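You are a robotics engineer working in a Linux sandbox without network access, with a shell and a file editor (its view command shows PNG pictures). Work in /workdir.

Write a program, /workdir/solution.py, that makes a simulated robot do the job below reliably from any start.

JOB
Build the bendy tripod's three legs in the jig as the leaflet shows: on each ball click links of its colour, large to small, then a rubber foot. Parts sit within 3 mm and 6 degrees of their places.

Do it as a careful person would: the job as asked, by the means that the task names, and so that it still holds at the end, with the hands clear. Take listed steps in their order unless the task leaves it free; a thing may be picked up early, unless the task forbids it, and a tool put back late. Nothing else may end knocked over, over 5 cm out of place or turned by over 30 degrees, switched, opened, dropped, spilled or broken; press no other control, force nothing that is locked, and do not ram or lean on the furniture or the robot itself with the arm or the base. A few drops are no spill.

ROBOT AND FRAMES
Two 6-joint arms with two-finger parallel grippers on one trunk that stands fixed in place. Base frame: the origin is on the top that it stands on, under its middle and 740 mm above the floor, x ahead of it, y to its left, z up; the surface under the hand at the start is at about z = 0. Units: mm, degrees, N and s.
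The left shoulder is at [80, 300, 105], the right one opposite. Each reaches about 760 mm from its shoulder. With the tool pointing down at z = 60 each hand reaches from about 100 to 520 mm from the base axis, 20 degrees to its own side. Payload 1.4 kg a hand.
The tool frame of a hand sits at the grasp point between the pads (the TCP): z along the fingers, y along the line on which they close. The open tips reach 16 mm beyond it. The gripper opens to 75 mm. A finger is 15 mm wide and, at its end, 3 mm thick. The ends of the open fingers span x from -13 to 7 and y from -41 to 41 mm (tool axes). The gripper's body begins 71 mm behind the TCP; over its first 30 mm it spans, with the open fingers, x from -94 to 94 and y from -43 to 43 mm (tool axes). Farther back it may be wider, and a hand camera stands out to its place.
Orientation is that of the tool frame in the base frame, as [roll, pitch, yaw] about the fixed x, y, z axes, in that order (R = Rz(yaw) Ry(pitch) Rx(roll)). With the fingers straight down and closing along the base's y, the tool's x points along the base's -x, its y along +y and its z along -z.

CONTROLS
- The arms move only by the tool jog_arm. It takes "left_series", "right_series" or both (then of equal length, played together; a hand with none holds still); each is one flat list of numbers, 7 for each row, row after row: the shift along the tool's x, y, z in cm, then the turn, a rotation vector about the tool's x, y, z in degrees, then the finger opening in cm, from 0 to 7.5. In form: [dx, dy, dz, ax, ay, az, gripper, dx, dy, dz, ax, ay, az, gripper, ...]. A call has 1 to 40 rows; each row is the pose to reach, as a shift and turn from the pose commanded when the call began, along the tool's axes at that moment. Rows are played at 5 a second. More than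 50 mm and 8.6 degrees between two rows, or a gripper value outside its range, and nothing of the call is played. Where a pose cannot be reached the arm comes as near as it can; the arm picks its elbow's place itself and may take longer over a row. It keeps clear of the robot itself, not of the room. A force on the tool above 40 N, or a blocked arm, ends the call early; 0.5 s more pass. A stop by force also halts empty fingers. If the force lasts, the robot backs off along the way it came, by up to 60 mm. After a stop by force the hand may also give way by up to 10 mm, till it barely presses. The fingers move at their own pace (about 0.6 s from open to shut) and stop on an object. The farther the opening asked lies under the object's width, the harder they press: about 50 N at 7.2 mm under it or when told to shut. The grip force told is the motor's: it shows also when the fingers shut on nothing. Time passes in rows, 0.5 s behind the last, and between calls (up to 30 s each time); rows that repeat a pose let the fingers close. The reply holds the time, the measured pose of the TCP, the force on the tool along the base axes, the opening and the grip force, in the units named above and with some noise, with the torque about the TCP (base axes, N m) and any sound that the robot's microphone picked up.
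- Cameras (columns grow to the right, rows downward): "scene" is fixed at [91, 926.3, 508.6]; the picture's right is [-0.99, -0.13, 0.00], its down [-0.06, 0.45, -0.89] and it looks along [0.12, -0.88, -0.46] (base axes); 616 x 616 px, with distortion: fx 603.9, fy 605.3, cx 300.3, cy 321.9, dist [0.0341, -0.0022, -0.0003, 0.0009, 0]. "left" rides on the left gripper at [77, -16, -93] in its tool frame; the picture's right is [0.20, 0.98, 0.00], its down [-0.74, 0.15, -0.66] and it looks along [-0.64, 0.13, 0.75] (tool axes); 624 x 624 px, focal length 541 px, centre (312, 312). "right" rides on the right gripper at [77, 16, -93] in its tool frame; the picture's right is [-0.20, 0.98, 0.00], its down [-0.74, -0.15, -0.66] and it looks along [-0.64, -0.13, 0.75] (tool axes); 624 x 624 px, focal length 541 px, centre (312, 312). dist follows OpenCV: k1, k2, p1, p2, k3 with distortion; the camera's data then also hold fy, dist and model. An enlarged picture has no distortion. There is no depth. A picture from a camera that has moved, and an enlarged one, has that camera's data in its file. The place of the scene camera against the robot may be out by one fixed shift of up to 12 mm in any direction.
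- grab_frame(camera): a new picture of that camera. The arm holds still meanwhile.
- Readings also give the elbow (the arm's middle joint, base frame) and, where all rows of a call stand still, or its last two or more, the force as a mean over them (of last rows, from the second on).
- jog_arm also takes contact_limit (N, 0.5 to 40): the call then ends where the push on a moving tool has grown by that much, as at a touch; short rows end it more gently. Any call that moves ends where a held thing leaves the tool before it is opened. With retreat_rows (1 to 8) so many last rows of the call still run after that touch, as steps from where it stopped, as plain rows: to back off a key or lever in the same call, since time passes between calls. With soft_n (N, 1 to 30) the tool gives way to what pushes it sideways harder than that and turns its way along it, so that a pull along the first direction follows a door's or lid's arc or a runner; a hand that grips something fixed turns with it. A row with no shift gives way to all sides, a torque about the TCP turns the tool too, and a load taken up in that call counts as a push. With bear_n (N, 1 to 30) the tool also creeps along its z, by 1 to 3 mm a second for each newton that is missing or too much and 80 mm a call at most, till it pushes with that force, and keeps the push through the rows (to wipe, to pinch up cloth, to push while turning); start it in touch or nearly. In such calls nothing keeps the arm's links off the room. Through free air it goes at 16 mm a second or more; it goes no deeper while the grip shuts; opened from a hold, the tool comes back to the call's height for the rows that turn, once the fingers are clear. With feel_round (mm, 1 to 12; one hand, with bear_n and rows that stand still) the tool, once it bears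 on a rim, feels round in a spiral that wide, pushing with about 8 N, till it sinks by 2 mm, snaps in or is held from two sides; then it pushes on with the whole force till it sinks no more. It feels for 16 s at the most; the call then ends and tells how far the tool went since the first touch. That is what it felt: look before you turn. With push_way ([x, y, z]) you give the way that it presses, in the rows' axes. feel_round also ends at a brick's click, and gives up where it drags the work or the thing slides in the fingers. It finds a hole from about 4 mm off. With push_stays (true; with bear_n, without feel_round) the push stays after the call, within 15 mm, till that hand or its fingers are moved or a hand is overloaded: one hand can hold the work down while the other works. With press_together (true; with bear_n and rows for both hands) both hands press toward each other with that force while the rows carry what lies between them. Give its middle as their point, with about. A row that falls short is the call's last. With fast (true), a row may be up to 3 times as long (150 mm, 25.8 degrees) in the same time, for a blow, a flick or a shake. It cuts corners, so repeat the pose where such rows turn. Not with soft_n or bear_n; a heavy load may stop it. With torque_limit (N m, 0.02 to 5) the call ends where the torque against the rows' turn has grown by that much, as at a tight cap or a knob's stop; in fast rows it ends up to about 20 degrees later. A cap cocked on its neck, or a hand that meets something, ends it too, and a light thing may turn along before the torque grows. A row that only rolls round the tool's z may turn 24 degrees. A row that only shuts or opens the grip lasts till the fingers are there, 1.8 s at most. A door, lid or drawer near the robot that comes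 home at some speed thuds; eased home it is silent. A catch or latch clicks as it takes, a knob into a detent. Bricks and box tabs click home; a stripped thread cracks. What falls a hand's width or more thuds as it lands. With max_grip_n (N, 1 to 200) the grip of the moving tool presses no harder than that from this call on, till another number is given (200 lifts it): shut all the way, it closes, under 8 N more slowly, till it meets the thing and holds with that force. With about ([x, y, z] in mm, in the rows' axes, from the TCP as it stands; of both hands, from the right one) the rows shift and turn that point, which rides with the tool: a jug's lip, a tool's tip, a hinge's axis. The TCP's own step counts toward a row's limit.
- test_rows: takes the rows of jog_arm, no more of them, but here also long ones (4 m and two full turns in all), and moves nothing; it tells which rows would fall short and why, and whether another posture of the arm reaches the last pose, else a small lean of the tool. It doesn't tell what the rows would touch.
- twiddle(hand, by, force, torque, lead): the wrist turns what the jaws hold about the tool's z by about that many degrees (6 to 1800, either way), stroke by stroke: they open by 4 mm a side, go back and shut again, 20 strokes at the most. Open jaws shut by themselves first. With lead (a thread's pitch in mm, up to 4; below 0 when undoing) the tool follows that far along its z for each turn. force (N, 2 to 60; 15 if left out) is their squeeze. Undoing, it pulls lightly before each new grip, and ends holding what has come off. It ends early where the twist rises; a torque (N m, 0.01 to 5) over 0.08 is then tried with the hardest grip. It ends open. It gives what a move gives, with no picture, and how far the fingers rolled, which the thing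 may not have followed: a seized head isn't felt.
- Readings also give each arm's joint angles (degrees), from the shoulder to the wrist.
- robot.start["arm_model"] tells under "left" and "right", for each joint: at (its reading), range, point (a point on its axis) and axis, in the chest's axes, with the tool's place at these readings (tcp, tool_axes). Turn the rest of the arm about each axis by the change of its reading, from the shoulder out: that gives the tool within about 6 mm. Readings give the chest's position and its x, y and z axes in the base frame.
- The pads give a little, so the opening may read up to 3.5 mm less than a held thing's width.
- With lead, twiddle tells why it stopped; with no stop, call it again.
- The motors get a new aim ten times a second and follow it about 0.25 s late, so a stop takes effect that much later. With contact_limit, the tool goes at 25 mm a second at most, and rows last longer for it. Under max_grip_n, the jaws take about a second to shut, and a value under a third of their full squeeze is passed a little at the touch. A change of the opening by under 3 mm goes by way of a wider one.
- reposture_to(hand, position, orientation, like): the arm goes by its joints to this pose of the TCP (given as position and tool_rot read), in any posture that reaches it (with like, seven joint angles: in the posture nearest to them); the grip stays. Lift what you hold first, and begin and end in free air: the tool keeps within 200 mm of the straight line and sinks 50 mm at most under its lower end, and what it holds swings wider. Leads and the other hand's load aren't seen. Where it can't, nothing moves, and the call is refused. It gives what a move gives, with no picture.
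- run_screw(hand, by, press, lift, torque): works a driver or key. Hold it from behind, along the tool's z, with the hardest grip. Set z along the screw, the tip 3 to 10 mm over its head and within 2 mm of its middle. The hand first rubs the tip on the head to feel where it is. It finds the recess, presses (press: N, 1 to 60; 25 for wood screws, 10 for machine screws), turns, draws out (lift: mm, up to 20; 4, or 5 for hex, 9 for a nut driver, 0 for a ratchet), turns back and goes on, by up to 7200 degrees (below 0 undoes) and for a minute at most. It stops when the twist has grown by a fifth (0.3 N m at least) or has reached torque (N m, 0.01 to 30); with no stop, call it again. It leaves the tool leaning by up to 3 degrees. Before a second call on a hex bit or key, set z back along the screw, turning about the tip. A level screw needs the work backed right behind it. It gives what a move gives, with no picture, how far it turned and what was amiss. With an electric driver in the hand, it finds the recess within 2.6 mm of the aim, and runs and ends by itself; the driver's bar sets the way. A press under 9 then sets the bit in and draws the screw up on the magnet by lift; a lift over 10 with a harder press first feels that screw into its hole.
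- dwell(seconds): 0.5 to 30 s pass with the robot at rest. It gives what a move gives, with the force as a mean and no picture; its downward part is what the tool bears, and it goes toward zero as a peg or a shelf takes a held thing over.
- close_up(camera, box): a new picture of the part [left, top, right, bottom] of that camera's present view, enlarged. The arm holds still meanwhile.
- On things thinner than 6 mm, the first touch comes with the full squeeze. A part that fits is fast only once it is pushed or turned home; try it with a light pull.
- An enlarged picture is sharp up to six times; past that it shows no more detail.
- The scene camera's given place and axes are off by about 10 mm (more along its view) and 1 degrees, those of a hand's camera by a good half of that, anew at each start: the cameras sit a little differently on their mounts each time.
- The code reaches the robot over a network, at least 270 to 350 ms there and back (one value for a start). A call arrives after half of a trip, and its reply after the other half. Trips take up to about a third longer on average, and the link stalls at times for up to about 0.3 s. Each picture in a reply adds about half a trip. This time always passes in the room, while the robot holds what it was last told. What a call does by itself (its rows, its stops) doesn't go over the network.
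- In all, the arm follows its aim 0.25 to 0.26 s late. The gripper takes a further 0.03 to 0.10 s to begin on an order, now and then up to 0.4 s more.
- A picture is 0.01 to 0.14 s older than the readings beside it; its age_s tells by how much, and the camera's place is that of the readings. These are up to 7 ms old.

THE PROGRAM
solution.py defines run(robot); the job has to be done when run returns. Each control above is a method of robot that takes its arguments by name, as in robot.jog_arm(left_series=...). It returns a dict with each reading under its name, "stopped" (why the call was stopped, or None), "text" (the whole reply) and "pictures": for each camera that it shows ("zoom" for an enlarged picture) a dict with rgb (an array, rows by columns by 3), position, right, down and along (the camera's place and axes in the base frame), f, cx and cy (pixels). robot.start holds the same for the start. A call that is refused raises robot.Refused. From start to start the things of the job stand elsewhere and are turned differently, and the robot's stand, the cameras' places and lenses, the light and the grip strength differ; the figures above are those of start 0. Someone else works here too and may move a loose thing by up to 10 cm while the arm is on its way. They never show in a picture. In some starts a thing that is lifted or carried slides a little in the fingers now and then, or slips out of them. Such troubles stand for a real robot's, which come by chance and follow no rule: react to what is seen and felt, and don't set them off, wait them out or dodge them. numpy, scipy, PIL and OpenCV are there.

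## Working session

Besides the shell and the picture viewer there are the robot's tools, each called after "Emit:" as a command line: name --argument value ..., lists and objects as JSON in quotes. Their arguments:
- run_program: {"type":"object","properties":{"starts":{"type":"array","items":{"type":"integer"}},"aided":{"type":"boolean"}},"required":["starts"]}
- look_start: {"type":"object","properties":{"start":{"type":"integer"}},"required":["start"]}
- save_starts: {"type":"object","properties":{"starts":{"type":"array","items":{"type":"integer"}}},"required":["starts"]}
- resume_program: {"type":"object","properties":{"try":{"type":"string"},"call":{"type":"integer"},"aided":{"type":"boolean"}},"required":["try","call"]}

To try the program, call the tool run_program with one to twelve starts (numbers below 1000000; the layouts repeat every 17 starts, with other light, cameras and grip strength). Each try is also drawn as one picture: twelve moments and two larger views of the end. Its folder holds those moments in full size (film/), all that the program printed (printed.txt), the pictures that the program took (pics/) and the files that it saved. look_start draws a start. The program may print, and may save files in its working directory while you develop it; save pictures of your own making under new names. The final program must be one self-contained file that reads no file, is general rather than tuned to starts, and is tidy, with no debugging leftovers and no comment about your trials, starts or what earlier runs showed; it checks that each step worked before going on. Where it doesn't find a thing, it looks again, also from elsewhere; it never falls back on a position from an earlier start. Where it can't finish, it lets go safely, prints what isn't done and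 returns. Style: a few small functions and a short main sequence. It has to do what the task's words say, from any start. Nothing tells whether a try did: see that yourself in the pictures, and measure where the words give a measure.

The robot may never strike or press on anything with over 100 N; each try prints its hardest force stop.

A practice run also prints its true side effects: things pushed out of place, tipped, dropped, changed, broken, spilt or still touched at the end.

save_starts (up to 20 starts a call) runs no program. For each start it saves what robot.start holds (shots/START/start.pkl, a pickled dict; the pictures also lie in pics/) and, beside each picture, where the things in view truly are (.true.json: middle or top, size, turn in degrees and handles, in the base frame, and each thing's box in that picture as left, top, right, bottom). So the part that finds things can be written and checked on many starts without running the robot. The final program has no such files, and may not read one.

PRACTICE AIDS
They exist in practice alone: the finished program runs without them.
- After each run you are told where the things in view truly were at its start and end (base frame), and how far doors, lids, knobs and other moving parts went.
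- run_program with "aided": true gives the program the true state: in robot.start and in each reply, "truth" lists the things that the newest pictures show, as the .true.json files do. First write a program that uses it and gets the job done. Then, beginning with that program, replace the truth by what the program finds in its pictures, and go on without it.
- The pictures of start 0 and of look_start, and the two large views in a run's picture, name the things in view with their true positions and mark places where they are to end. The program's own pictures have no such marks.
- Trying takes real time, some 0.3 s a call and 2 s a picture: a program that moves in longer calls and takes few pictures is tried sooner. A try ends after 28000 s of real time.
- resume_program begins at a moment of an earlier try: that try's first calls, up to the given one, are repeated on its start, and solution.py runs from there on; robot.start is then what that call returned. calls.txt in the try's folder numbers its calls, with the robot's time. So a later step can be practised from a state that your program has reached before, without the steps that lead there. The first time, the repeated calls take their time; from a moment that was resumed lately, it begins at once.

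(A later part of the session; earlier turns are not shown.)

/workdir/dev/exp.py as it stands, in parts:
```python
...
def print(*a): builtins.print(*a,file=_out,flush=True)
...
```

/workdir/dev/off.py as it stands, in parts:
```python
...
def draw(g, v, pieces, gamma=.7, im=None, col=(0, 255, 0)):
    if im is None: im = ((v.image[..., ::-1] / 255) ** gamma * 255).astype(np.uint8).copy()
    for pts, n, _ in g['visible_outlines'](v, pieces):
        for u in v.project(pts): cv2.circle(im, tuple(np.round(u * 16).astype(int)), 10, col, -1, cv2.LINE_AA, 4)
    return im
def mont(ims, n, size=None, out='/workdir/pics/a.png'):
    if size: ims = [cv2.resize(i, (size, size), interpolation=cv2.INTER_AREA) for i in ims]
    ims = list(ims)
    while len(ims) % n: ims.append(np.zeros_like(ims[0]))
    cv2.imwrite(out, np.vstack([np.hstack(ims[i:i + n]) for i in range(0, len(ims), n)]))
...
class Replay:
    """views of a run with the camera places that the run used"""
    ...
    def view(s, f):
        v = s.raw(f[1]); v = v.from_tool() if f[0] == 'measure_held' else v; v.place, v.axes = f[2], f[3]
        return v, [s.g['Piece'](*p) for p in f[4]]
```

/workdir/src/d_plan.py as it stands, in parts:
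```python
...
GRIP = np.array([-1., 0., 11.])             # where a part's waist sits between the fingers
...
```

Emit:
run_program --starts '[0,2,7,15]' --aided true

```text
start 0: the program ran to its end; ended at 786 s after 526 calls; force stops 0; side effects: none; picture: runs/019_start0/film.png
truly, at the start (base frame, mm): large orange link middle [141.0, 243.0, 27.0], turned -85.0 degrees; small orange link middle [395.0, 198.0, 22.0], turned -169.0 degrees; rubber foot middle [345.0, 2.0, 15.0], turned -6.0 degrees; large teal link middle [336.0, 95.0, 27.0], turned -75.0 degrees; medium teal link middle [343.0, 305.0, 25.0], turned -42.0 degrees; rubber foot middle [315.0, 417.0, 15.0], turned 89.0 degrees; large white link middle [424.0, 461.0, 27.0], turned -99.0 degrees; medium white link middle [165.0, 89.0, 25.0], turned -67.0 degrees; small white link middle [308.0, -199.0, 22.0], turned 28.0 degrees; rubber foot middle [170.0, 319.0, 15.0], turned -134.0 degrees; bendy tripod head middle [279.0, 180.0, 46.0], turned -90.0 degrees; leaflet middle [581.0, 99.0, 133.0], turned -93.0 degrees
truly, at the end (base frame, mm): large orange link middle [310.0, 179.0, 95.0], turned -128.0 degrees; medium orange link middle [310.0, 179.0, 135.0], turned 177.0 degrees; small orange link middle [310.0, 179.0, 170.0], turned -125.0 degrees; rubber foot middle [310.0, 179.0, 197.0], turned 14.0 degrees; large teal link middle [264.0, 206.0, 95.0], turned -92.0 degrees; medium teal link middle [264.0, 206.0, 135.0], turned -105.0 degrees; small teal link middle [264.0, 206.0, 170.0], turned -82.0 degrees; rubber foot middle [264.0, 153.0, 197.0], turned 29.0 degrees; large white link middle [264.0, 153.0, 95.0], turned 172.0 degrees; medium white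 link middle [264.0, 153.0, 135.0], turned -77.0 degrees; small white link middle [264.0, 153.0, 170.0], turned 55.0 degrees; rubber foot middle [264.0, 206.0, 197.0], turned 155.0 degrees; bendy tripod head middle [279.0, 179.0, 46.0], turned -90.0 degrees; dive filter middle [322.0, -745.0, 35.0], turned -90.0 degrees; anti-fog insert middle [360.0, -745.0, 26.0], turned -90.0 degrees; filter block middle [344.0, -745.0, 9.0], turned -90.0 degrees
Setback: the large white link did not snap on.
{'orange': 4, 'teal': 4, 'white': 4}

start 2: the program ran to its end; ended at 667 s after 403 calls; force stops 0; side effects: none; picture: runs/019_start2/film.png
truly, at the start (base frame, mm): large orange link middle [255.0, 236.0, 27.0], turned -52.0 degrees; medium orange link middle [364.0, 209.0, 25.0], turned 38.0 degrees; small orange link middle [231.0, -102.0, 22.0], turned 132.0 degrees; rubber foot middle [328.0, -275.0, 15.0], turned 67.0 degrees; large teal link middle [379.0, -54.0, 27.0], turned 44.0 degrees; medium teal link middle [244.0, 367.0, 25.0], turned 151.0 degrees; small teal link middle [170.0, -377.0, 22.0], turned -39.0 degrees; rubber foot middle [238.0, 112.0, 15.0], turned -20.0 degrees; large white link middle [174.0, 47.0, 27.0], turned -170.0 degrees; medium white link middle [334.0, -190.0, 25.0], turned -148.0 degrees; small white link middle [408.0, -301.0, 22.0], turned -105.0 degrees; rubber foot middle [365.0, 65.0, 15.0], turned -50.0 degrees; leaflet middle [554.0, 102.0, 133.0], turned -84.0 degrees; bendy tripod head middle [279.0, -20.0, 46.0], turned -90.0 degrees
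truly, at the end (base frame, mm): large orange link middle [310.0, -20.0, 95.0], turned -101.0 degrees; medium orange link middle [310.0, -20.0, 135.0], turned 4.0 degrees; small orange link middle [310.0, -20.0, 170.0], turned 115.0 degrees; rubber foot middle [310.0, -20.0, 197.0], turned 109.0 degrees; large teal link middle [264.0, 6.0, 95.0], turned 105.0 degrees; rubber foot middle [264.0, 6.0, 197.0], turned -22.0 degrees; large white link middle [264.0, -47.0, 95.0], turned 177.0 degrees; medium white link middle [264.0, -47.0, 135.0], turned -112.0 degrees; small white link middle [264.0, -47.0, 170.0], turned -52.0 degrees; rubber foot middle [264.0, -47.0, 197.0], turned -64.0 degrees; bendy tripod head middle [279.0, -20.0, 46.0], turned -90.0 degrees
{'orange': 4, 'teal': 4, 'white': 4}

start 7: the program ran to its end; ended at 702 s after 429 calls; force stops 0; side effects: none; picture: runs/019_start7/film.png
truly, at the start (base frame, mm): large orange link middle [375.0, 278.0, 27.0], turned -132.0 degrees; medium orange link middle [248.0, -226.0, 25.0], turned 143.0 degrees; small orange link middle [354.0, 83.0, 22.0], turned -119.0 degrees; rubber foot middle [268.0, -166.0, 15.0], turned 64.0 degrees; large teal link middle [461.0, -201.0, 27.0], turned 105.0 degrees; small teal link middle [364.0, -19.0, 22.0], turned -65.0 degrees; rubber foot middle [163.0, 188.0, 15.0], turned -89.0 degrees; large white link middle [176.0, 25.0, 27.0], turned 40.0 degrees; medium white link middle [459.0, -335.0, 25.0], turned -20.0 degrees; small white link middle [356.0, -202.0, 22.0], turned 173.0 degrees; rubber foot middle [242.0, 86.0, 15.0], turned 19.0 degrees; leaflet middle [572.0, 80.0, 133.0], turned -89.0 degrees; bendy tripod head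 middle [279.0, -20.0, 46.0], turned -90.0 degrees
truly, at the end (base frame, mm): large orange link middle [310.0, -19.0, 95.0], turned 180.0 degrees; medium orange link middle [310.0, -19.0, 135.0], turned -176.0 degrees; small orange link middle [310.0, -19.0, 170.0], turned -134.0 degrees; rubber foot middle [310.0, -19.0, 197.0], turned 79.0 degrees; medium teal link middle [264.0, 7.0, 135.0], turned 10.0 degrees; small teal link middle [264.0, 7.0, 170.0], turned 63.0 degrees; large white link middle [264.0, -46.0, 95.0], turned 21.0 degrees; medium white link middle [264.0, -46.0, 135.0], turned 45.0 degrees; small white link middle [264.0, -46.0, 170.0], turned -154.0 degrees; rubber foot middle [264.0, 7.0, 197.0], turned 21.0 degrees; bendy tripod head middle [279.0, -19.0, 46.0], turned -90.0 degrees
{'orange': 4, 'teal': 4, 'white': 4}

start 15: the program ran to its end; ended at 630 s after 415 calls; force stops 0; side effects: none; picture: runs/019_start15/film.png
truly, at the start (base frame, mm): large orange link middle [381.0, 361.0, 27.0], turned 162.0 degrees; medium orange link middle [227.0, 192.0, 25.0], turned -162.0 degrees; small orange link middle [286.0, 283.0, 22.0], turned 46.0 degrees; rubber foot middle [253.0, -10.0, 15.0], turned 157.0 degrees; large teal link middle [213.0, 25.0, 27.0], turned 71.0 degrees; medium teal link middle [474.0, 387.0, 25.0], turned -2.0 degrees; small teal link middle [155.0, 111.0, 22.0], turned -59.0 degrees; rubber foot middle [569.0, 309.0, 15.0], turned -89.0 degrees; large white link middle [368.0, -1.0, 27.0], turned -45.0 degrees; medium white link middle [165.0, -40.0, 25.0], turned -63.0 degrees; small white link middle [57.0, 77.0, 22.0], turned -9.0 degrees; rubber foot middle [419.0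, 467.0, 15.0], turned 132.0 degrees; bendy tripod head middle [325.0, 142.0, 46.0], turned -135.0 degrees; leaflet middle [497.0, -102.0, 133.0], turned -136.0 degrees
truly, at the end (base frame, mm): large orange link middle [347.0, 119.0, 95.0], turned 119.0 degrees; medium orange link middle [347.0, 119.0, 135.0], turned -176.0 degrees; small orange link middle [347.0, 119.0, 170.0], turned 18.0 degrees; rubber foot middle [347.0, 119.0, 197.0], turned -177.0 degrees; large teal link middle [333.0, 171.0, 95.0], turned 86.0 degrees; medium teal link middle [333.0, 171.0, 135.0], turned -60.0 degrees; small teal link middle [333.0, 171.0, 170.0], turned -42.0 degrees; rubber foot middle [333.0, 171.0, 197.0], turned -115.0 degrees; large white link middle [295.0, 133.0, 95.0], turned -72.0 degrees; medium white link middle [295.0, 133.0, 135.0], turned -36.0 degrees; small white link middle [295.0, 133.0, 170.0], turned 77.0 degrees; rubber foot middle [295.0, 133.0, 197.0], turned 72.0 degrees; bendy tripod head middle [325.0, 141.0, 46.0], turned -135.0 degrees; leaflet middle [497.0, -102.0, 133.0], turned -136.0 degrees
Setback: a part has been moved.
{'orange': 4, 'teal': 4, 'white': 4}
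```

```bash
cd /workdir && grep -n -B16 -A22 "SETBACK" runs/019_start0/dbg.txt | cut -c1-330 | head -90; echo; grep -n -B4 -A8 "SETBACK" runs/019_start15/dbg.txt | cut -c1-250; tail -qn1 runs/019_*/dbg.txt
```

```text
14-82    !! None ['heard: snap']
15-83   press True end [-0.6  1.1  0.5] z [ -3.   -6.4  -9.8 -13.4 -15.9 -16.2 -17.2 -16.9] fz [0 1 1 1 0 0 3 5 0]
16-86   legs 0.61/0.49 0.81/1.00 0.84/1.00 0.83/1.00 [308.3 179.1  -2.5] [1.1 0.6] [([310.0, 179.0, 95.0], 0)]
17-86 PICK large white link [419.2 456.3   0. ] left 22 clock 164.2
18-89   measure True [423.  459.7  -2.9] 0.96/1.00 [-1.  -1.3]
19-93   measure True [422.9 459.9  -3.8] 0.92/1.00 [-1.1 -1.1]
20-98   held [ 3.3  0.7 19.3] tilt 21.5 side -0.4 0.65/1.00 w 31.9 world [400.5 450.9  66.6] [-0.4 -0.6] ([402.0, 451.0, 96.0], 0)
21-98 CLICK white
22-101   held [ 2.9  0.3 17. ] tilt 12.2 side -1.7 0.66/1.00 w 31.9 world [261.6 152.3 106.7] [-9.  -1.8] ([264.0, 149.0, 131.0], 1)
23-101   legs 0.80/0.37 0.77/0.27 0.89/1.00 0.88/1.00 [309.  180.3  -1. ] [0.7 0.9] [([310.0, 179.0, 95.0], 0)]
24-101   below 0.90/1.00 off [-3.6 -3.5 38. ] [-2.5  9.7  0.2]
25-104   held [ 2.2  0.8 18.4] tilt 13.6 side -2.6 0.72/1.00 w 31.9 world [263.4 156.2  92.9] [ 2.  -0.2] ([270.0, 155.0, 118.0], 10)
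26-104   legs 1.00/0.04 0.83/0.01 0.88/1.00 0.82/0.76 [309.1 179.9  -0.8] [-0.2  0.5] [([310.0, 179.0, 95.0], 0)]
27-104   below 0.84/0.76 off [ 2.1  1.9 25.6] [-0.3 -2.1 -0. ]
28-105   press from [ 1.1  0.  16.6]
29-125   press False end [-0.2  0.2  2. ] z [ -2.9  -5.5  -8.  -10.5 -12.4 -14.  -14.5 -14.8 -15.1 -15.2 -15.4 -15.6 -15.7 -15.9 -16.6 -18.3 -18.5 -18.6 -19.6 -14.7] fz [ 1  1 -1  1  0  2  2  5  8 10 10 11 15 18 20 21 22 25 28 29  2]
30:126   SETBACK in click_on the large white link did not snap on 
31-126 DOWN [236.  -4.   0.]
32-129   held [ 1.4  1.2 19.9] tilt 14.4 side -2.3 0.65/1.00 w 31.9 world [225.4  12.4  79.3] [-1.4 -1.9] ([230.0, 8.0, 105.0], 9)
33-131   press from [-0.8  0.8  7.4]
34-136   press False end [-0.1 -0.4  3.5] z [-4.  -3.9 -4.1 -4.2 -3.8] fz [0 0 2 5 6 2]
35-138 PICK large white link [236.  -4.   0.] right 22 clock 242.1
36-142   measure True [237.1  -2.8   1.5] 0.92/1.00 [-0.9  2.2]
37-146   measure True [237.5  -2.2   1.1] 0.95/1.00 [-0.5  2.8]
38-154   held [ 2.6 -0.6 21. ] tilt 21.0 side -0.6 0.88/1.00 w 32.2 world [225.7 -22.5  70.7] [ 0.1 -1.4] ([225.0, -25.0, 97.0], 0)
39-154 CLICK white
40-156   held [ 3.2 -0.5 20.1] tilt 20.9 side 0.2 0.64/1.00 w 31.7 world [261.  152.4 104.9] [-1.  0.] ([259.0, 152.0, 132.0], 2)
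41-156   legs 0.88/0.33 0.60/0.11 0.94/0.90 0.94/1.00 [310.1 181.4  -0.3] [ 1.3 -0. ] [([311.0, 180.0, 95.0], 0)]
42-156   below 0.96/1.00 off [-4.9 -1.8 35.9] [ 0.2  2.5 -0.6]
43-159   held [ 3.  -0.7 20.3] tilt 20.8 side 0.5 0.91/1.00 w 31.7 world [265.9 153.8  93.7] [1.1 0.2] ([263.0, 154.0, 121.0], 2)
44-159   legs 0.97/0.13 0.00/0.00 0.94/0.75 0.97/0.80 [312.3 179.8   1. ] [ 1.1 -0.1] [([311.0, 180.0, 95.0], 0)]
45-159   below 0.97/0.79 off [-1.2  1.2 23.9] [0.6 0.2 0.3]
46-161   press from [-0.3 -0.5 16.5]
47-172    !! None ['heard: snap']
48-173   press True end [-0.6 -0.3 -1.2] z [ -1.6  -3.5  -7.7 -10.5 -14.1 -17.  -17.1 -17.5 -17.9 -18.1 -18.5 -17.5] fz [-1 -2  0  0  1  0  2  1  4  0  3  5 -3]
49-176   legs 1.00/0.18 0.94/0.72 0.83/0.98 0.91/0.52 0.78/1.00 [309.3 181.9  -0.2] [ 1.5 -0.4] [([310.0, 180.0, 95.0], 0), ([264.0, 153.0, 95.0], 0)]
50-176 PICK large teal link [331.2  95.1   0. ] right 32 clock 293.8
51-179   measure True [332.8  95.6  -0.7] 0.96/1.00 [-3.2  0.6]
52-183   measure True [331.9  97.5  -1.8] 0.97/1.00 [-4.1  2.5]

74-204    !! None ['heard: snap']
75-205   press True end [ 0.1 -0.1 -0.3] z [ -1.7  -5.9  -9.4 -12.2 -13.8 -15.2 -15.2] fz [-1  1  1  0  0  2  3  2]
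76-208   legs 0.70/0.40 0.85/0.44 0.89/0.75 0.71/0.35 0.79/0.62 0.93/1.00 1.00/0.10 0.63/0.80 [344.6 119.9   0.2] [0.4 0.3] [([333.0, 171.0, 95.0], 0), ([333.0, 171.0, 135.0], 0), ([295.0, 134.0, 95.0], 0)]
77-208 PICK medium white link [164.3 -40.    0. ] left 22 clock 339.4
78:211   SETBACK in pick a part has been moved 
79-211 PICK medium white link [207.3  20.4   0. ] left 22 clock 347.7
80-213   measure True [209.6  21.1   2.7] 0.94/1.00 [-0.4  1.1]
81-217   measure True [209.2  20.7   2.3] 0.97/1.00 [-0.8  0.7]
82-222   held [ 2.   0.5 20.3] tilt 20.8 side -0.5 0.69/1.00 w 27.6 world [199.5  41.8  71.2] [-1.1  1. ] ([200.0, 41.0, 94.0], 1)
83-222 CLICK white
84-225   held [ 2.4  0.4 19.7] tilt 20.8 side -0.8 0.54/1.00 w 27.6 world [297.8 134.6 144.1] [-0.5 -0.2] ([298.0, 133.0, 169.0], 1)
85-225   legs 0.79/0.18 0.78/0.38 0.78/0.10 0.77/0.53 0.89/0.60 0.89/1.00 1.00/0.06 0.53/0.80 [346.  120.3  -0.7] [0.3 0.2] [([333.0, 171.0, 95.0], 0), ([333.0, 171.0, 135.0], 0), ([295.0, 134.0, 95.0], 0)]
86-225   below 0.85/0.80 off [ 2.8 -0.9 33.3] [-0.5  1.  -0.4]
526 cpu 142 clock 785.4
415 cpu 128 clock 629.8
403 cpu 135 clock 667.0
429 cpu 140 clock 701.8
```

View /workdir/runs/019_start0/film.png

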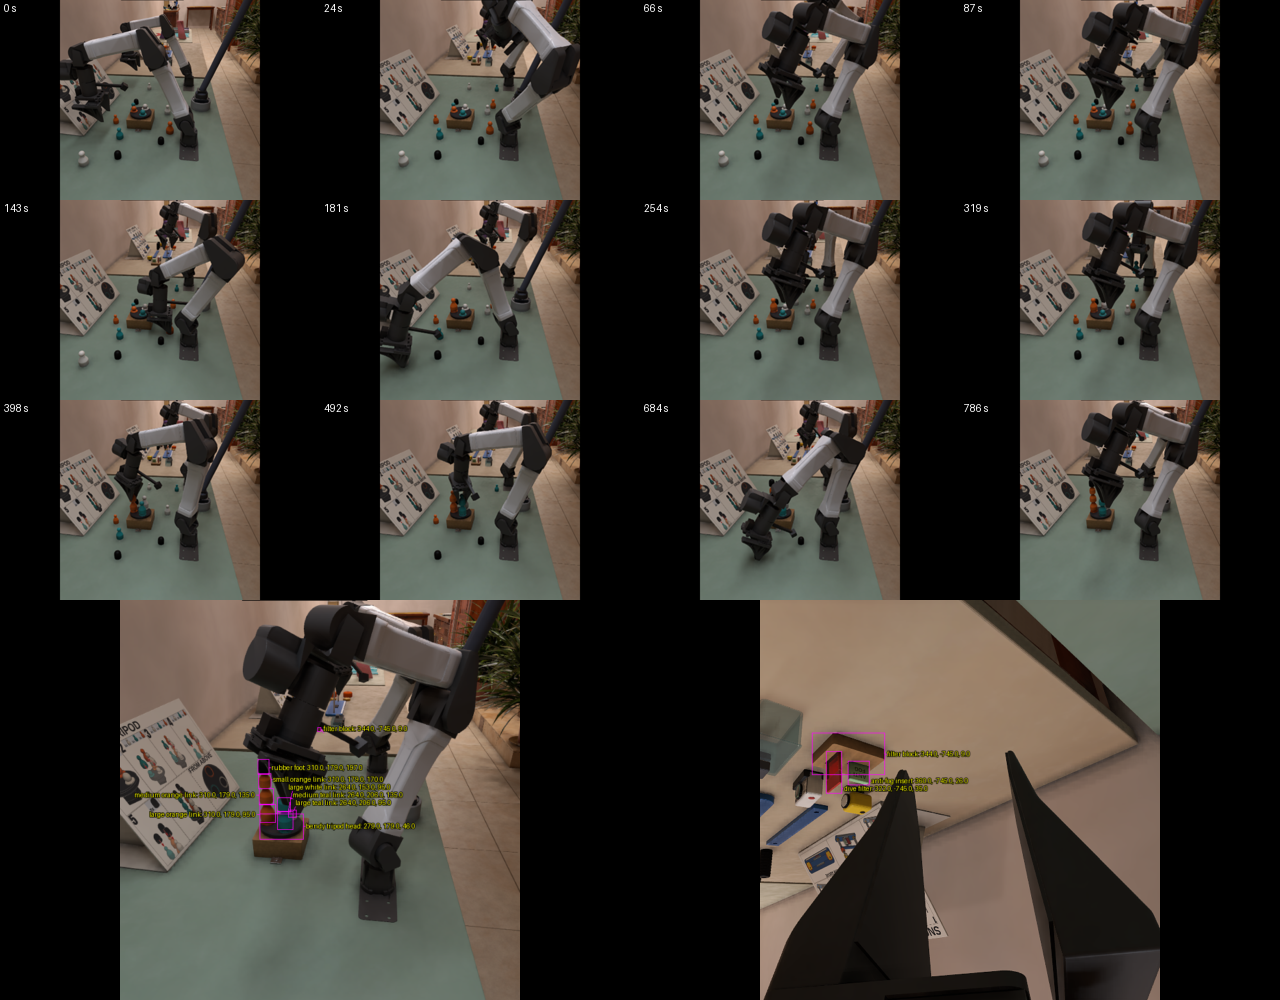

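```bash
cd /workdir && export OMP_NUM_THREADS=1 && python3 dev/ov.py runs/019_start0 3 480 98:170,200,300 101:170,200,300 104:170,200,300 154:130,200,300 156:130,200,300 159:130,200,300; cat dev/t_held.py dev/held.py
```

```text
import sys; sys.path.insert(0,'/workdir/dev'); from off import *
import collections
g=src('a_head','b_vision'); ims=[]; S=collections.defaultdict(list)
for run in sys.argv[1:]:
    R=Replay(g,run); seen=set(); first=None
    for f in R.F:
        if f[0]=='measure': first=None
        if f[0]!='measure_held' or f[1] in seen: continue
        seen.add(f[1]); v,(p,)=R.view(f)
        if first is None: first=p
        r=g['fit'](v,[first],(2,.5,2,.5,5,.5),play=1); h=r.pieces[0]; t=lambda h:np.degrees(np.arctan2(-h.axis[0],-h.axis[2]))
        if r.support[0]<.8: print(run,f[1],h.kind,h.colour,round(r.support[0],2),round(t(h)-t(first),1)); ims.append(draw(g,v,[h])[130:560,130:560])
        pts,n,_=g['visible_outlines'](v,[h])[0]; off,lk=g['edge_offsets'](v,h.colour,v.project(pts),n,4); z=(pts-h.base)@h.axis; mm=off/v.scale(g['middle'](h))
        B=g['BODY'][h.kind]; cuts=[-1,3,B[2][1],B[-1][1]-1,99]
        S[h.kind,h.colour=='white'].append([t(h)-t(first),r.support[0],*(h.base-first.base),*[np.median(mm[(z>a)&(z<=b)&(lk>.1)]) for a,b in zip(cuts,cuts[1:])]])
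mont(ims[:8],4); np.set_printoptions(precision=2)
for k in sorted(S): a=np.array(S[k]); print(k,len(a),np.nanmean(a,0),np.nanstd(a,0)[:5],a[:,1].min().round(2))
import sys,re,numpy as np
for f in sys.argv[1:]:
    out=[];cur=None
    for l in open(f+'/dbg.txt'):
        if 'PICK' in l: cur=[' '.join(l.split()[2:4])]; out.append(cur)
        m=re.search(r'held \[(.*?)\] tilt (\S+) side (\S+) (\S+)/.*\], (\d+)\)',l)
        if m: v=list(map(float,m[1].split())); cur.append(f"({v[0]:.1f} {v[1]:.1f} {v[2]:.1f} t{m[2]} s{m[4]} T{m[5]})")
    print('==',f)
    for c in out:
        if len(c)>1: print(' ',c[0].ljust(13),*c[1:2],*c[3:])
```

View /workdir/pics/a.png

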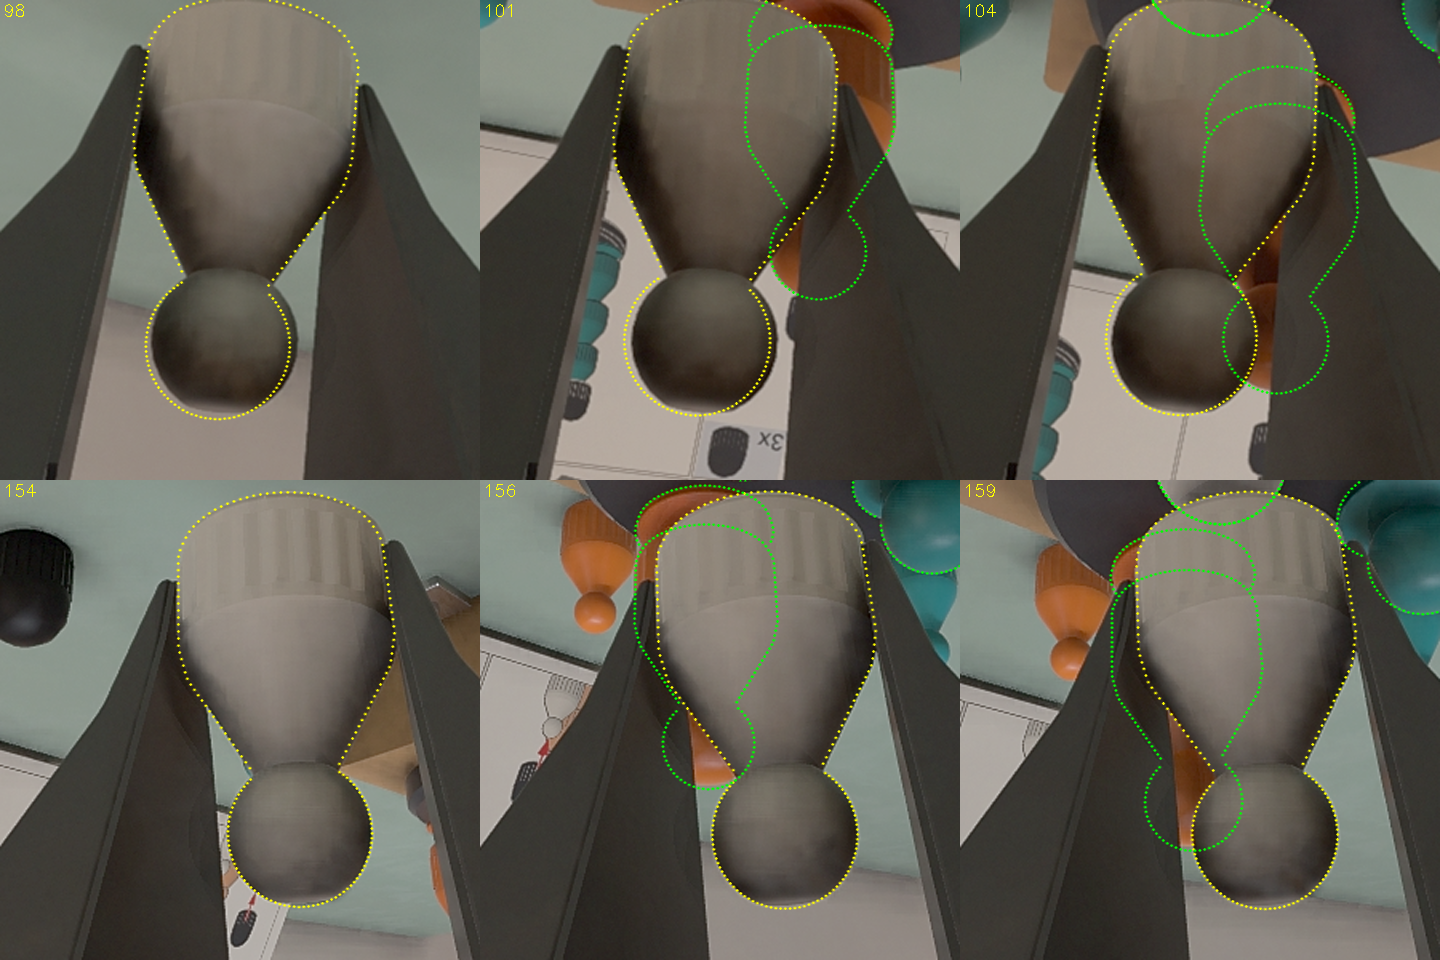

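```bash
cd /workdir && cat > dev/t_held.py <<'EOF'
"""in-hand fit: as the program runs it, and from falsely assumed (slid) poses"""
import sys; sys.path.insert(0,'/workdir/dev'); from off import *
import collections, os
g=src('a_head','b_vision','c_bench','d_plan','e_steps'); ims=[]; S=collections.defaultdict(list); rng=np.random.default_rng(0)
if os.environ.get('PATCH'): exec(open(os.environ['PATCH']).read(),g)
t=lambda h:np.degrees(np.arctan2(-h.axis[0],-h.axis[2])); GRIP=g['GRIP']
sup=[None]; _f=g['fit']
for run in sys.argv[1:]:
    R=Replay(g,run); seen=set(); first=None
    for f in R.F:
        if f[0].startswith('measure_part') or f[0]=='measure': first=None
        if f[0]!='measure_held' or f[1] in seen: continue
        seen.add(f[1]); v,(p,)=R.view(f); v.from_tool=lambda v=v:v
        if first is None: first=p; arm=types.SimpleNamespace(held=p,side=v.arm.side)
        g['measure_held'](arm,v); h=arm.held
        s=_f(v,[h],(.01,)*6,play=.5).support[0]
        turn=g['turned']([0,rng.uniform(-20,20),0]); d=rng.uniform(-4,4,3)*(1,0,1)
        other=types.SimpleNamespace(held=g['carried'](first,GRIP-turn@GRIP+d,turn),side=v.arm.side); g['measure_held'](other,v); o=other.held
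        row=[t(h)-t(first),np.degrees(h.axis[1]),s,np.linalg.norm(h.base-first.base),t(o)-t(h),np.linalg.norm(o.base-h.base)]
        S[h.kind,h.colour=='white'].append(row)
        if abs(row[0])>2.5 or s<.7 or abs(row[4])>4 or row[5]>2:
            print(run[5:],f[1],h.kind,h.colour,np.round(row,2).tolist()); ims.append(draw(g,v,[o],im=draw(g,v,[h]),col=(0,0,255))[130:560,130:560])
if ims: mont(ims[:12],4,360)
np.set_printoptions(precision=2)
for k in sorted(S): a=np.array(S[k]); print(k,len(a),'mean',a.mean(0),'sd',a.std(0),'minsup',a[:,2].min().round(2))
EOF
export OMP_NUM_THREADS=1; time python3 dev/t_held.py runs/019_start0 runs/019_start15 runs/019_start7 runs/019_start2 | tail -50
```

```text
019_start15 311 small white [-0.32, -0.65, 0.8, 2.14, -14.04, 7.76]
019_start15 336 foot black [-0.09, 0.38, 0.94, 0.04, 13.58, 2.25]
019_start15 343 foot black [-0.24, 0.54, 0.91, 0.43, 14.33, 3.19]
019_start15 397 foot black [0.03, -0.53, 0.95, 0.08, 15.24, 4.17]
019_start15 403 foot black [0.09, -0.93, 0.95, 0.2, 19.45, 4.03]
019_start7 105 large teal [-0.31, 0.2, 0.93, 0.13, -4.23, 1.01]
019_start7 107 large teal [-0.19, 0.06, 0.93, 0.12, 0.8, 6.78]
019_start7 128 large white [-0.32, -0.01, 0.86, 0.21, 10.97, 2.79]
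019_start7 131 large white [-0.64, -0.09, 0.74, 0.43, -18.64, 3.8]
019_start7 133 large white [-1.26, -0.29, 0.81, 0.75, 5.81, 1.58]
019_start7 212 medium white [-0.03, -0.61, 0.75, 1.92, -16.0, 4.37]
019_start7 215 medium white [-0.27, -0.4, 0.8, 1.9, 7.59, 2.06]
019_start7 237 small orange [0.12, 0.69, 0.93, 0.07, 13.86, 3.52]
019_start7 240 small orange [0.23, 0.75, 0.94, 0.12, 12.66, 3.3]
019_start7 244 small orange [0.33, 0.81, 0.94, 0.18, 7.35, 1.82]
019_start7 273 small teal [-0.03, 0.54, 0.92, 0.19, -11.13, 2.17]
019_start7 325 small white [0.11, -0.14, 0.84, 0.05, 10.53, 2.57]
019_start7 351 foot black [-0.04, 0.08, 0.9, 0.17, -15.45, 2.75]
019_start7 354 foot black [-0.12, 0.13, 0.93, 0.2, 7.4, 2.18]
019_start7 379 foot black [-0.1, -0.01, 0.9, 0.04, 7.75, 2.12]
019_start7 385 foot black [-0.12, -0.07, 0.95, 0.41, -9.37, 2.09]
019_start7 408 foot black [-0.04, 0.04, 0.96, 0.04, 6.73, 2.3]
019_start7 411 foot black [0.03, 0.03, 0.92, 0.22, 17.52, 2.68]
019_start7 414 foot black [0.06, 0.05, 0.94, 0.46, 15.55, 4.3]
019_start2 103 large teal [-0.57, 0.34, 0.95, 0.36, -4.5, 2.1]
019_start2 105 large teal [-0.78, 0.3, 0.92, 0.41, 5.51, 2.77]
019_start2 129 large white [-0.17, 0.03, 0.9, 0.08, 4.67, 1.49]
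019_start2 134 large white [0.4, 1.79, 0.8, 0.45, 1.99, 2.17]
019_start2 212 medium white [0.18, 0.83, 0.77, 1.48, 8.03, 1.4]
019_start2 215 medium white [0.42, 1.31, 0.82, 0.65, 12.55, 2.0]
019_start2 239 small orange [-0.04, -0.74, 0.86, 1.06, 14.56, 1.55]
019_start2 241 small orange [0.03, -0.73, 0.86, 1.21, 8.58, 1.88]
019_start2 293 small white [0.16, -0.15, 0.85, 0.12, 5.05, 1.2]
019_start2 297 small white [0.05, -0.55, 0.76, 1.27, -15.02, 8.82]
019_start2 299 small white [0.14, -0.18, 0.77, 1.6, 11.93, 1.54]
019_start2 322 foot black [-0.01, 0.37, 0.95, 0.06, -10.93, 1.88]
019_start2 324 foot black [0.08, 0.53, 0.92, 0.44, 16.69, 5.69]
019_start2 327 foot black [0.14, 0.52, 0.96, 0.39, 6.05, 2.03]
019_start2 352 foot black [-0.04, -0.05, 0.94, 0.02, 9.08, 3.28]
019_start2 355 foot black [-0.06, 0.01, 0.97, 0.4, -16.46, 2.57]
019_start2 383 foot black [-0.04, -0.19, 0.92, 0.33, 8.18, 2.6]
019_start2 388 foot black [-0.05, -0.32, 0.98, 0.14, -19.65, 3.24]
019_start2 390 foot black [-0.07, -0.35, 0.97, 0.39, 7.2, 2.21]
('foot', False) 38 mean [-0.04  0.01  0.94  0.25  2.25  2.02] sd [ 0.09  0.35  0.02  0.22 10.52  1.4 ] minsup 0.9
('large', False) 24 mean [-0.48 -0.26  0.93  0.22 -0.26  0.88] sd [0.29 0.74 0.02 0.12 2.38 1.41] minsup 0.86
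('large', True) 16 mean [-0.22 -0.25  0.83  0.53  1.09  1.31] sd [0.38 1.03 0.06 0.43 6.5  0.96] minsup 0.73
('medium', False) 24 mean [-0.6   0.07  0.94  0.21  0.4   0.39] sd [0.24 0.47 0.03 0.13 3.41 0.58] minsup 0.85
('medium', True) 12 mean [-0.02 -0.36  0.82  0.99 -0.3   2.35] sd [0.2  0.73 0.05 0.59 8.1  2.05] minsup 0.75
('small', False) 26 mean [0.15 0.22 0.92 0.33 2.63 1.24] sd [0.17 0.63 0.03 0.37 7.44 1.45] minsup 0.86
('small', True) 12 mean [ 0.02  0.08  0.81  1.1  -0.84  2.91] sd [0.17 0.61 0.03 0.79 8.52 2.86] minsup 0.76
real	1m34.246s
user	1m35.594s
sys	0m3.696s
```

Emit:
run_program --starts '[20,22,23,25,26,27,28,29,30,31,33,38]' --aided true

```text
start 20: the program ran to its end; ended at 1323 s after 457 calls; force stops 0; side effects: none; picture: runs/020_start20/film.png
truly, at the start (base frame, mm): large orange link middle [247.0, 439.0, 27.0], turned -174.0 degrees; medium orange link middle [220.0, -46.0, 25.0], turned -68.0 degrees; small orange link middle [245.0, 242.0, 22.0], turned 49.0 degrees; rubber foot middle [453.0, -78.0, 15.0], turned 58.0 degrees; large teal link middle [321.0, -128.0, 27.0], turned 41.0 degrees; medium teal link middle [113.0, 446.0, 25.0], turned 164.0 degrees; rubber foot middle [147.0, 396.0, 15.0], turned 23.0 degrees; large white link middle [351.0, 208.0, 27.0], turned -73.0 degrees; medium white link middle [123.0, 20.0, 25.0], turned -2.0 degrees; small white link middle [347.0, 80.0, 22.0], turned -66.0 degrees; rubber foot middle [176.0, 286.0, 15.0], turned -51.0 degrees; leaflet middle [538.0, 216.0, 133.0], turned -85.0 degrees; bendy tripod head middle [229.0, 130.0, 46.0], turned -90.0 degrees
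truly, at the end (base frame, mm): large orange link middle [260.0, 129.0, 95.0], turned 113.0 degrees; medium orange link middle [260.0, 129.0, 135.0], turned -43.0 degrees; small orange link middle [260.0, 129.0, 170.0], turned 11.0 degrees; rubber foot middle [260.0, 129.0, 197.0], turned 64.0 degrees; large teal link middle [214.0, 157.0, 95.0], turned 36.0 degrees; medium teal link middle [214.0, 157.0, 135.0], turned 7.0 degrees; small teal link middle [214.0, 157.0, 170.0], turned 116.0 degrees; rubber foot middle [213.0, 103.0, 197.0], turned -121.0 degrees; large white link middle [213.0, 103.0, 95.0], turned -54.0 degrees; medium white link middle [213.0, 103.0, 135.0], turned -35.0 degrees; small white link middle [213.0, 103.0, 170.0], turned -42.0 degrees; rubber foot middle [214.0, 157.0, 197.0], turned -116.0 degrees; bendy tripod head middle [229.0, 130.0, 46.0], turned -91.0 degrees; leaflet middle [538.0, 216.0, 133.0], turned -85.0 degrees; dive filter middle [272.0, -795.0, 35.0], turned -90.0 degrees; anti-fog insert middle [310.0, -795.0, 26.0], turned -90.0 degrees
{'orange': 4, 'teal': 4, 'white': 4}

start 22: the simulator could not run this start; take another

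start 23: the simulator could not run this start; take another

start 25: the simulator could not run this start; take another

start 26: the simulator could not run this start; take another

start 27: the program ran to its end; ended at 1191 s after 400 calls; force stops 0; side effects: none; picture: runs/020_start27/film.png
truly, at the start (base frame, mm): large orange link middle [408.0, 359.0, 27.0], turned -98.0 degrees; medium orange link middle [237.0, -412.0, 25.0], turned -112.0 degrees; rubber foot middle [353.0, -147.0, 15.0], turned 124.0 degrees; large teal link middle [365.0, -334.0, 27.0], turned 133.0 degrees; medium teal link middle [213.0, 103.0, 25.0], turned 57.0 degrees; small teal link middle [313.0, -219.0, 22.0], turned 14.0 degrees; rubber foot middle [403.0, -98.0, 15.0], turned 24.0 degrees; large white link middle [212.0, 257.0, 27.0], turned 85.0 degrees; medium white link middle [186.0, -395.0, 25.0], turned -8.0 degrees; small white link middle [246.0, 170.0, 22.0], turned -169.0 degrees; rubber foot middle [347.0, 190.0, 15.0], turned -54.0 degrees; leaflet middle [586.0, 113.0, 133.0], turned -90.0 degrees; bendy tripod head middle [279.0, -20.0, 46.0], turned -90.0 degrees
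truly, at the end (base frame, mm): medium orange link middle [310.0, -20.0, 135.0], turned -23.0 degrees; small orange link middle [310.0, -20.0, 170.0], turned -131.0 degrees; rubber foot middle [264.0, -46.0, 197.0], turned 148.0 degrees; large teal link middle [264.0, 7.0, 95.0], turned 137.0 degrees; small teal link middle [264.0, 7.0, 170.0], turned 54.0 degrees; rubber foot middle [264.0, 7.0, 197.0], turned 51.0 degrees; medium white link middle [264.0, -46.0, 135.0], turned 119.0 degrees; small white link middle [264.0, -46.0, 170.0], turned 174.0 degrees; rubber foot middle [310.0, -20.0, 197.0], turned -85.0 degrees; bendy tripod head middle [279.0, -20.0, 46.0], turned -90.0 degrees
{'orange': 4, 'teal': 4, 'white': 4}

start 28: the program ran to its end; ended at 1100 s after 404 calls; force stops 0; side effects: none; picture: runs/020_start28/film.png
truly, at the start (base frame, mm): large orange link middle [134.0, 141.0, 27.0], turned -49.0 degrees; medium orange link middle [317.0, -295.0, 25.0], turned 127.0 degrees; small orange link middle [341.0, 499.0, 22.0], turned -114.0 degrees; rubber foot middle [117.0, -171.0, 15.0], turned -100.0 degrees; large teal link middle [276.0, -200.0, 27.0], turned -44.0 degrees; medium teal link middle [191.0, 118.0, 25.0], turned -63.0 degrees; small teal link middle [285.0, -119.0, 22.0], turned -90.0 degrees; large white link middle [310.0, 336.0, 27.0], turned -84.0 degrees; medium white link middle [415.0, 84.0, 25.0], turned 55.0 degrees; small white link middle [213.0, -55.0, 22.0], turned 162.0 degrees; rubber foot middle [251.0, 301.0, 15.0], turned -79.0 degrees; bendy tripod head middle [279.0, 80.0, 46.0], turned -90.0 degrees; leaflet middle [564.0, 36.0, 133.0], turned -93.0 degrees
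truly, at the end (base frame, mm): large orange link middle [311.0, 79.0, 95.0], turned -47.0 degrees; medium orange link middle [311.0, 79.0, 135.0], turned 172.0 degrees; small orange link middle [311.0, 79.0, 170.0], turned 170.0 degrees; rubber foot middle [264.0, 53.0, 197.0], turned -45.0 degrees; large teal link middle [264.0, 106.0, 95.0], turned -35.0 degrees; medium teal link middle [264.0, 106.0, 135.0], turned -105.0 degrees; small teal link middle [264.0, 106.0, 170.0], turned -79.0 degrees; rubber foot middle [264.0, 106.0, 197.0], turned 84.0 degrees; large white link middle [264.0, 53.0, 95.0], turned -90.0 degrees; medium white link middle [264.0, 53.0, 135.0], turned 60.0 degrees; small white link middle [264.0, 53.0, 170.0], turned 178.0 degrees; rubber foot middle [311.0, 79.0, 197.0], turned -143.0 degrees; bendy tripod head middle [280.0, 79.0, 46.0], turned -90.0 degrees
{'orange': 4, 'teal': 4, 'white': 4}

start 29: the program ran to its end; ended at 1157 s after 408 calls; force stops 0; side effects: none; picture: runs/020_start29/film.png
truly, at the start (base frame, mm): medium orange link middle [261.0, 197.0, 25.0], turned 16.0 degrees; small orange link middle [188.0, 73.0, 22.0], turned 175.0 degrees; rubber foot middle [239.0, -276.0, 15.0], turned -161.0 degrees; medium teal link middle [261.0, 484.0, 25.0], turned 177.0 degrees; small teal link middle [357.0, -234.0, 22.0], turned -110.0 degrees; rubber foot middle [197.0, 137.0, 15.0], turned -170.0 degrees; large white link middle [404.0, 212.0, 27.0], turned 111.0 degrees; medium white link middle [329.0, -85.0, 25.0], turned -6.0 degrees; small white link middle [404.0, 49.0, 22.0], turned 152.0 degrees; rubber foot middle [326.0, 270.0, 15.0], turned 39.0 degrees; leaflet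 middle [565.0, 159.0, 133.0], turned -88.0 degrees; bendy tripod head middle [279.0, 80.0, 46.0], turned -90.0 degrees
truly, at the end (base frame, mm): large orange link middle [310.0, 79.0, 95.0], turned 127.0 degrees; medium orange link middle [310.0, 79.0, 135.0], turned 2.0 degrees; small orange link middle [310.0, 79.0, 170.0], turned 165.0 degrees; rubber foot middle [264.0, 107.0, 197.0], turned -76.0 degrees; large teal link middle [264.0, 107.0, 95.0], turned -139.0 degrees; medium teal link middle [264.0, 107.0, 135.0], turned 74.0 degrees; small teal link middle [264.0, 107.0, 170.0], turned -53.0 degrees; rubber foot middle [264.0, 53.0, 197.0], turned 160.0 degrees; large white link middle [264.0, 53.0, 95.0], turned 127.0 degrees; medium white link middle [264.0, 53.0, 135.0], turned 15.0 degrees; small white link middle [264.0, 53.0, 170.0], turned 166.0 degrees; rubber foot middle [310.0, 79.0, 197.0], turned 4.0 degrees; bendy tripod head middle [279.0, 80.0, 46.0], turned -90.0 degrees; leaflet middle [565.0, 159.0, 133.0], turned -88.0 degrees
{'orange': 4, 'teal': 4, 'white': 4}

start 30: the simulator could not run this start; take another

start 31: the program did not end by itself; ended at 76 s after 44 calls; force stops 0; side effects: none; picture: runs/020_start31/film.png
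truly, at the start (base frame, mm): large orange link middle [224.0, 318.0, 27.0], turned -105.0 degrees; medium orange link middle [185.0, 216.0, 25.0], turned 92.0 degrees; small orange link middle [292.0, 532.0, 22.0], turned 0.0 degrees; rubber foot middle [133.0, 42.0, 15.0], turned 149.0 degrees; large teal link middle [340.0, 3.0, 27.0], turned -124.0 degrees; medium teal link middle [294.0, 367.0, 25.0], turned 103.0 degrees; small teal link middle [424.0, 54.0, 22.0], turned -103.0 degrees; rubber foot middle [365.0, 285.0, 15.0], turned -93.0 degrees; large white link middle [307.0, 484.0, 27.0], turned 174.0 degrees; medium white link middle [411.0, 211.0, 25.0], turned -30.0 degrees; small white link middle [197.0, -54.0, 22.0], turned -49.0 degrees; rubber foot middle [148.0, 104.0, 15.0], turned 29.0 degrees; leaflet middle [588.0, 197.0, 133.0], turned -94.0 degrees; bendy tripod head middle [279.0, 130.0, 46.0], turned -90.0 degrees
truly, at the end (base frame, mm): large orange link middle [224.0, 318.0, 27.0], turned -105.0 degrees; medium orange link middle [185.0, 216.0, 25.0], turned 92.0 degrees; small orange link middle [292.0, 532.0, 22.0], turned 0.0 degrees; rubber foot middle [133.0, 42.0, 15.0], turned 149.0 degrees; large teal link middle [340.0, 3.0, 27.0], turned -124.0 degrees; medium teal link middle [294.0, 367.0, 25.0], turned 103.0 degrees; small teal link middle [424.0, 54.0, 22.0], turned -103.0 degrees; rubber foot middle [365.0, 285.0, 15.0], turned -93.0 degrees; large white link middle [307.0, 484.0, 27.0], turned 174.0 degrees; medium white link middle [411.0, 211.0, 25.0], turned -30.0 degrees; small white link middle [197.0, -54.0, 22.0], turned -49.0 degrees; rubber foot middle [148.0, 104.0, 15.0], turned 29.0 degrees; bendy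 tripod head middle [279.0, 130.0, 46.0], turned -90.0 degrees

start 33: the simulator could not run this start; take another

start 38: the simulator could not run this start; take another
```

```bash
cd /workdir; ls runs | grep 020; ls -la runs/020_start31 runs/020_start22 2>/dev/null | head -30; cat runs/020_start31/printed.txt; tail -3 runs/020_start31/calls.txt | cut -c1-200; tail -qn1 runs/020_*/dbg.txt; free -m; cat /sys/fs/cgroup/memory.max /sys/fs/cgroup/memory.peak /sys/fs/cgroup/memory.events 2>/dev/null; nproc; cat /sys/fs/cgroup/cpu.max; df -h /workdir | tail -1; du -sh runs
```

```text
020_start20
020_start22
020_start23
020_start25
020_start26
020_start27
020_start28
020_start29
020_start30
020_start31
020_start33
020_start38
runs/020_start22:
total 84
drwxr-xr-x  4 agent agent  4096 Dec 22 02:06 .
drwxr-xr-x 50 agent agent  4096 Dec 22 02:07 ..
drwxr-xr-x  2 agent agent  4096 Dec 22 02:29 .link
-rw-r--r--  1 agent agent     0 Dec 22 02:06 dbg.txt
drwxr-xr-x  2 agent agent  4096 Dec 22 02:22 pics
-rw-r--r--  1 agent agent     0 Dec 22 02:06 printed.txt
-rw-r--r--  1 agent agent 65549 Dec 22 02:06 solution.py

runs/020_start31:
total 992
drwxr-xr-x  4 agent agent   4096 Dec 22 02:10 .
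drwxr-xr-x 50 agent agent   4096 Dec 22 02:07 ..
-rw-r--r--  1 agent agent    836 Jan  1  1970 calls.txt
-rw-r--r--  1 agent agent      0 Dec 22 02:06 dbg.txt
drwxr-xr-x  2 agent agent   4096 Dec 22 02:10 film
-rw-r--r--  1 agent agent 918318 Jan  1  1970 film.png
drwxr-xr-x  2 agent agent   4096 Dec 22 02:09 pics
-rw-r--r--  1 agent agent      0 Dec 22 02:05 printed.txt
-rw-r--r--  1 agent agent  65549 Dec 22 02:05 solution.py
42 71.7 s grab_frame
43 74.1 s jog_arm
44 76.1 s grab_frame
457 cpu 214 clock 1322.4
400 cpu 207 clock 1190.4
404 cpu 209 clock 1099.6
408 cpu 206 clock 1156.5
               total        used        free      shared  buff/cache   available
Mem:            3984         339        3682          13         173        3645
Swap:              0           0           0
2
/dev/vda        252G  2.6G   79G   4% /
1.1G	runscat: /sys/fs/cgroup/cpu.max: No such file or directory
```

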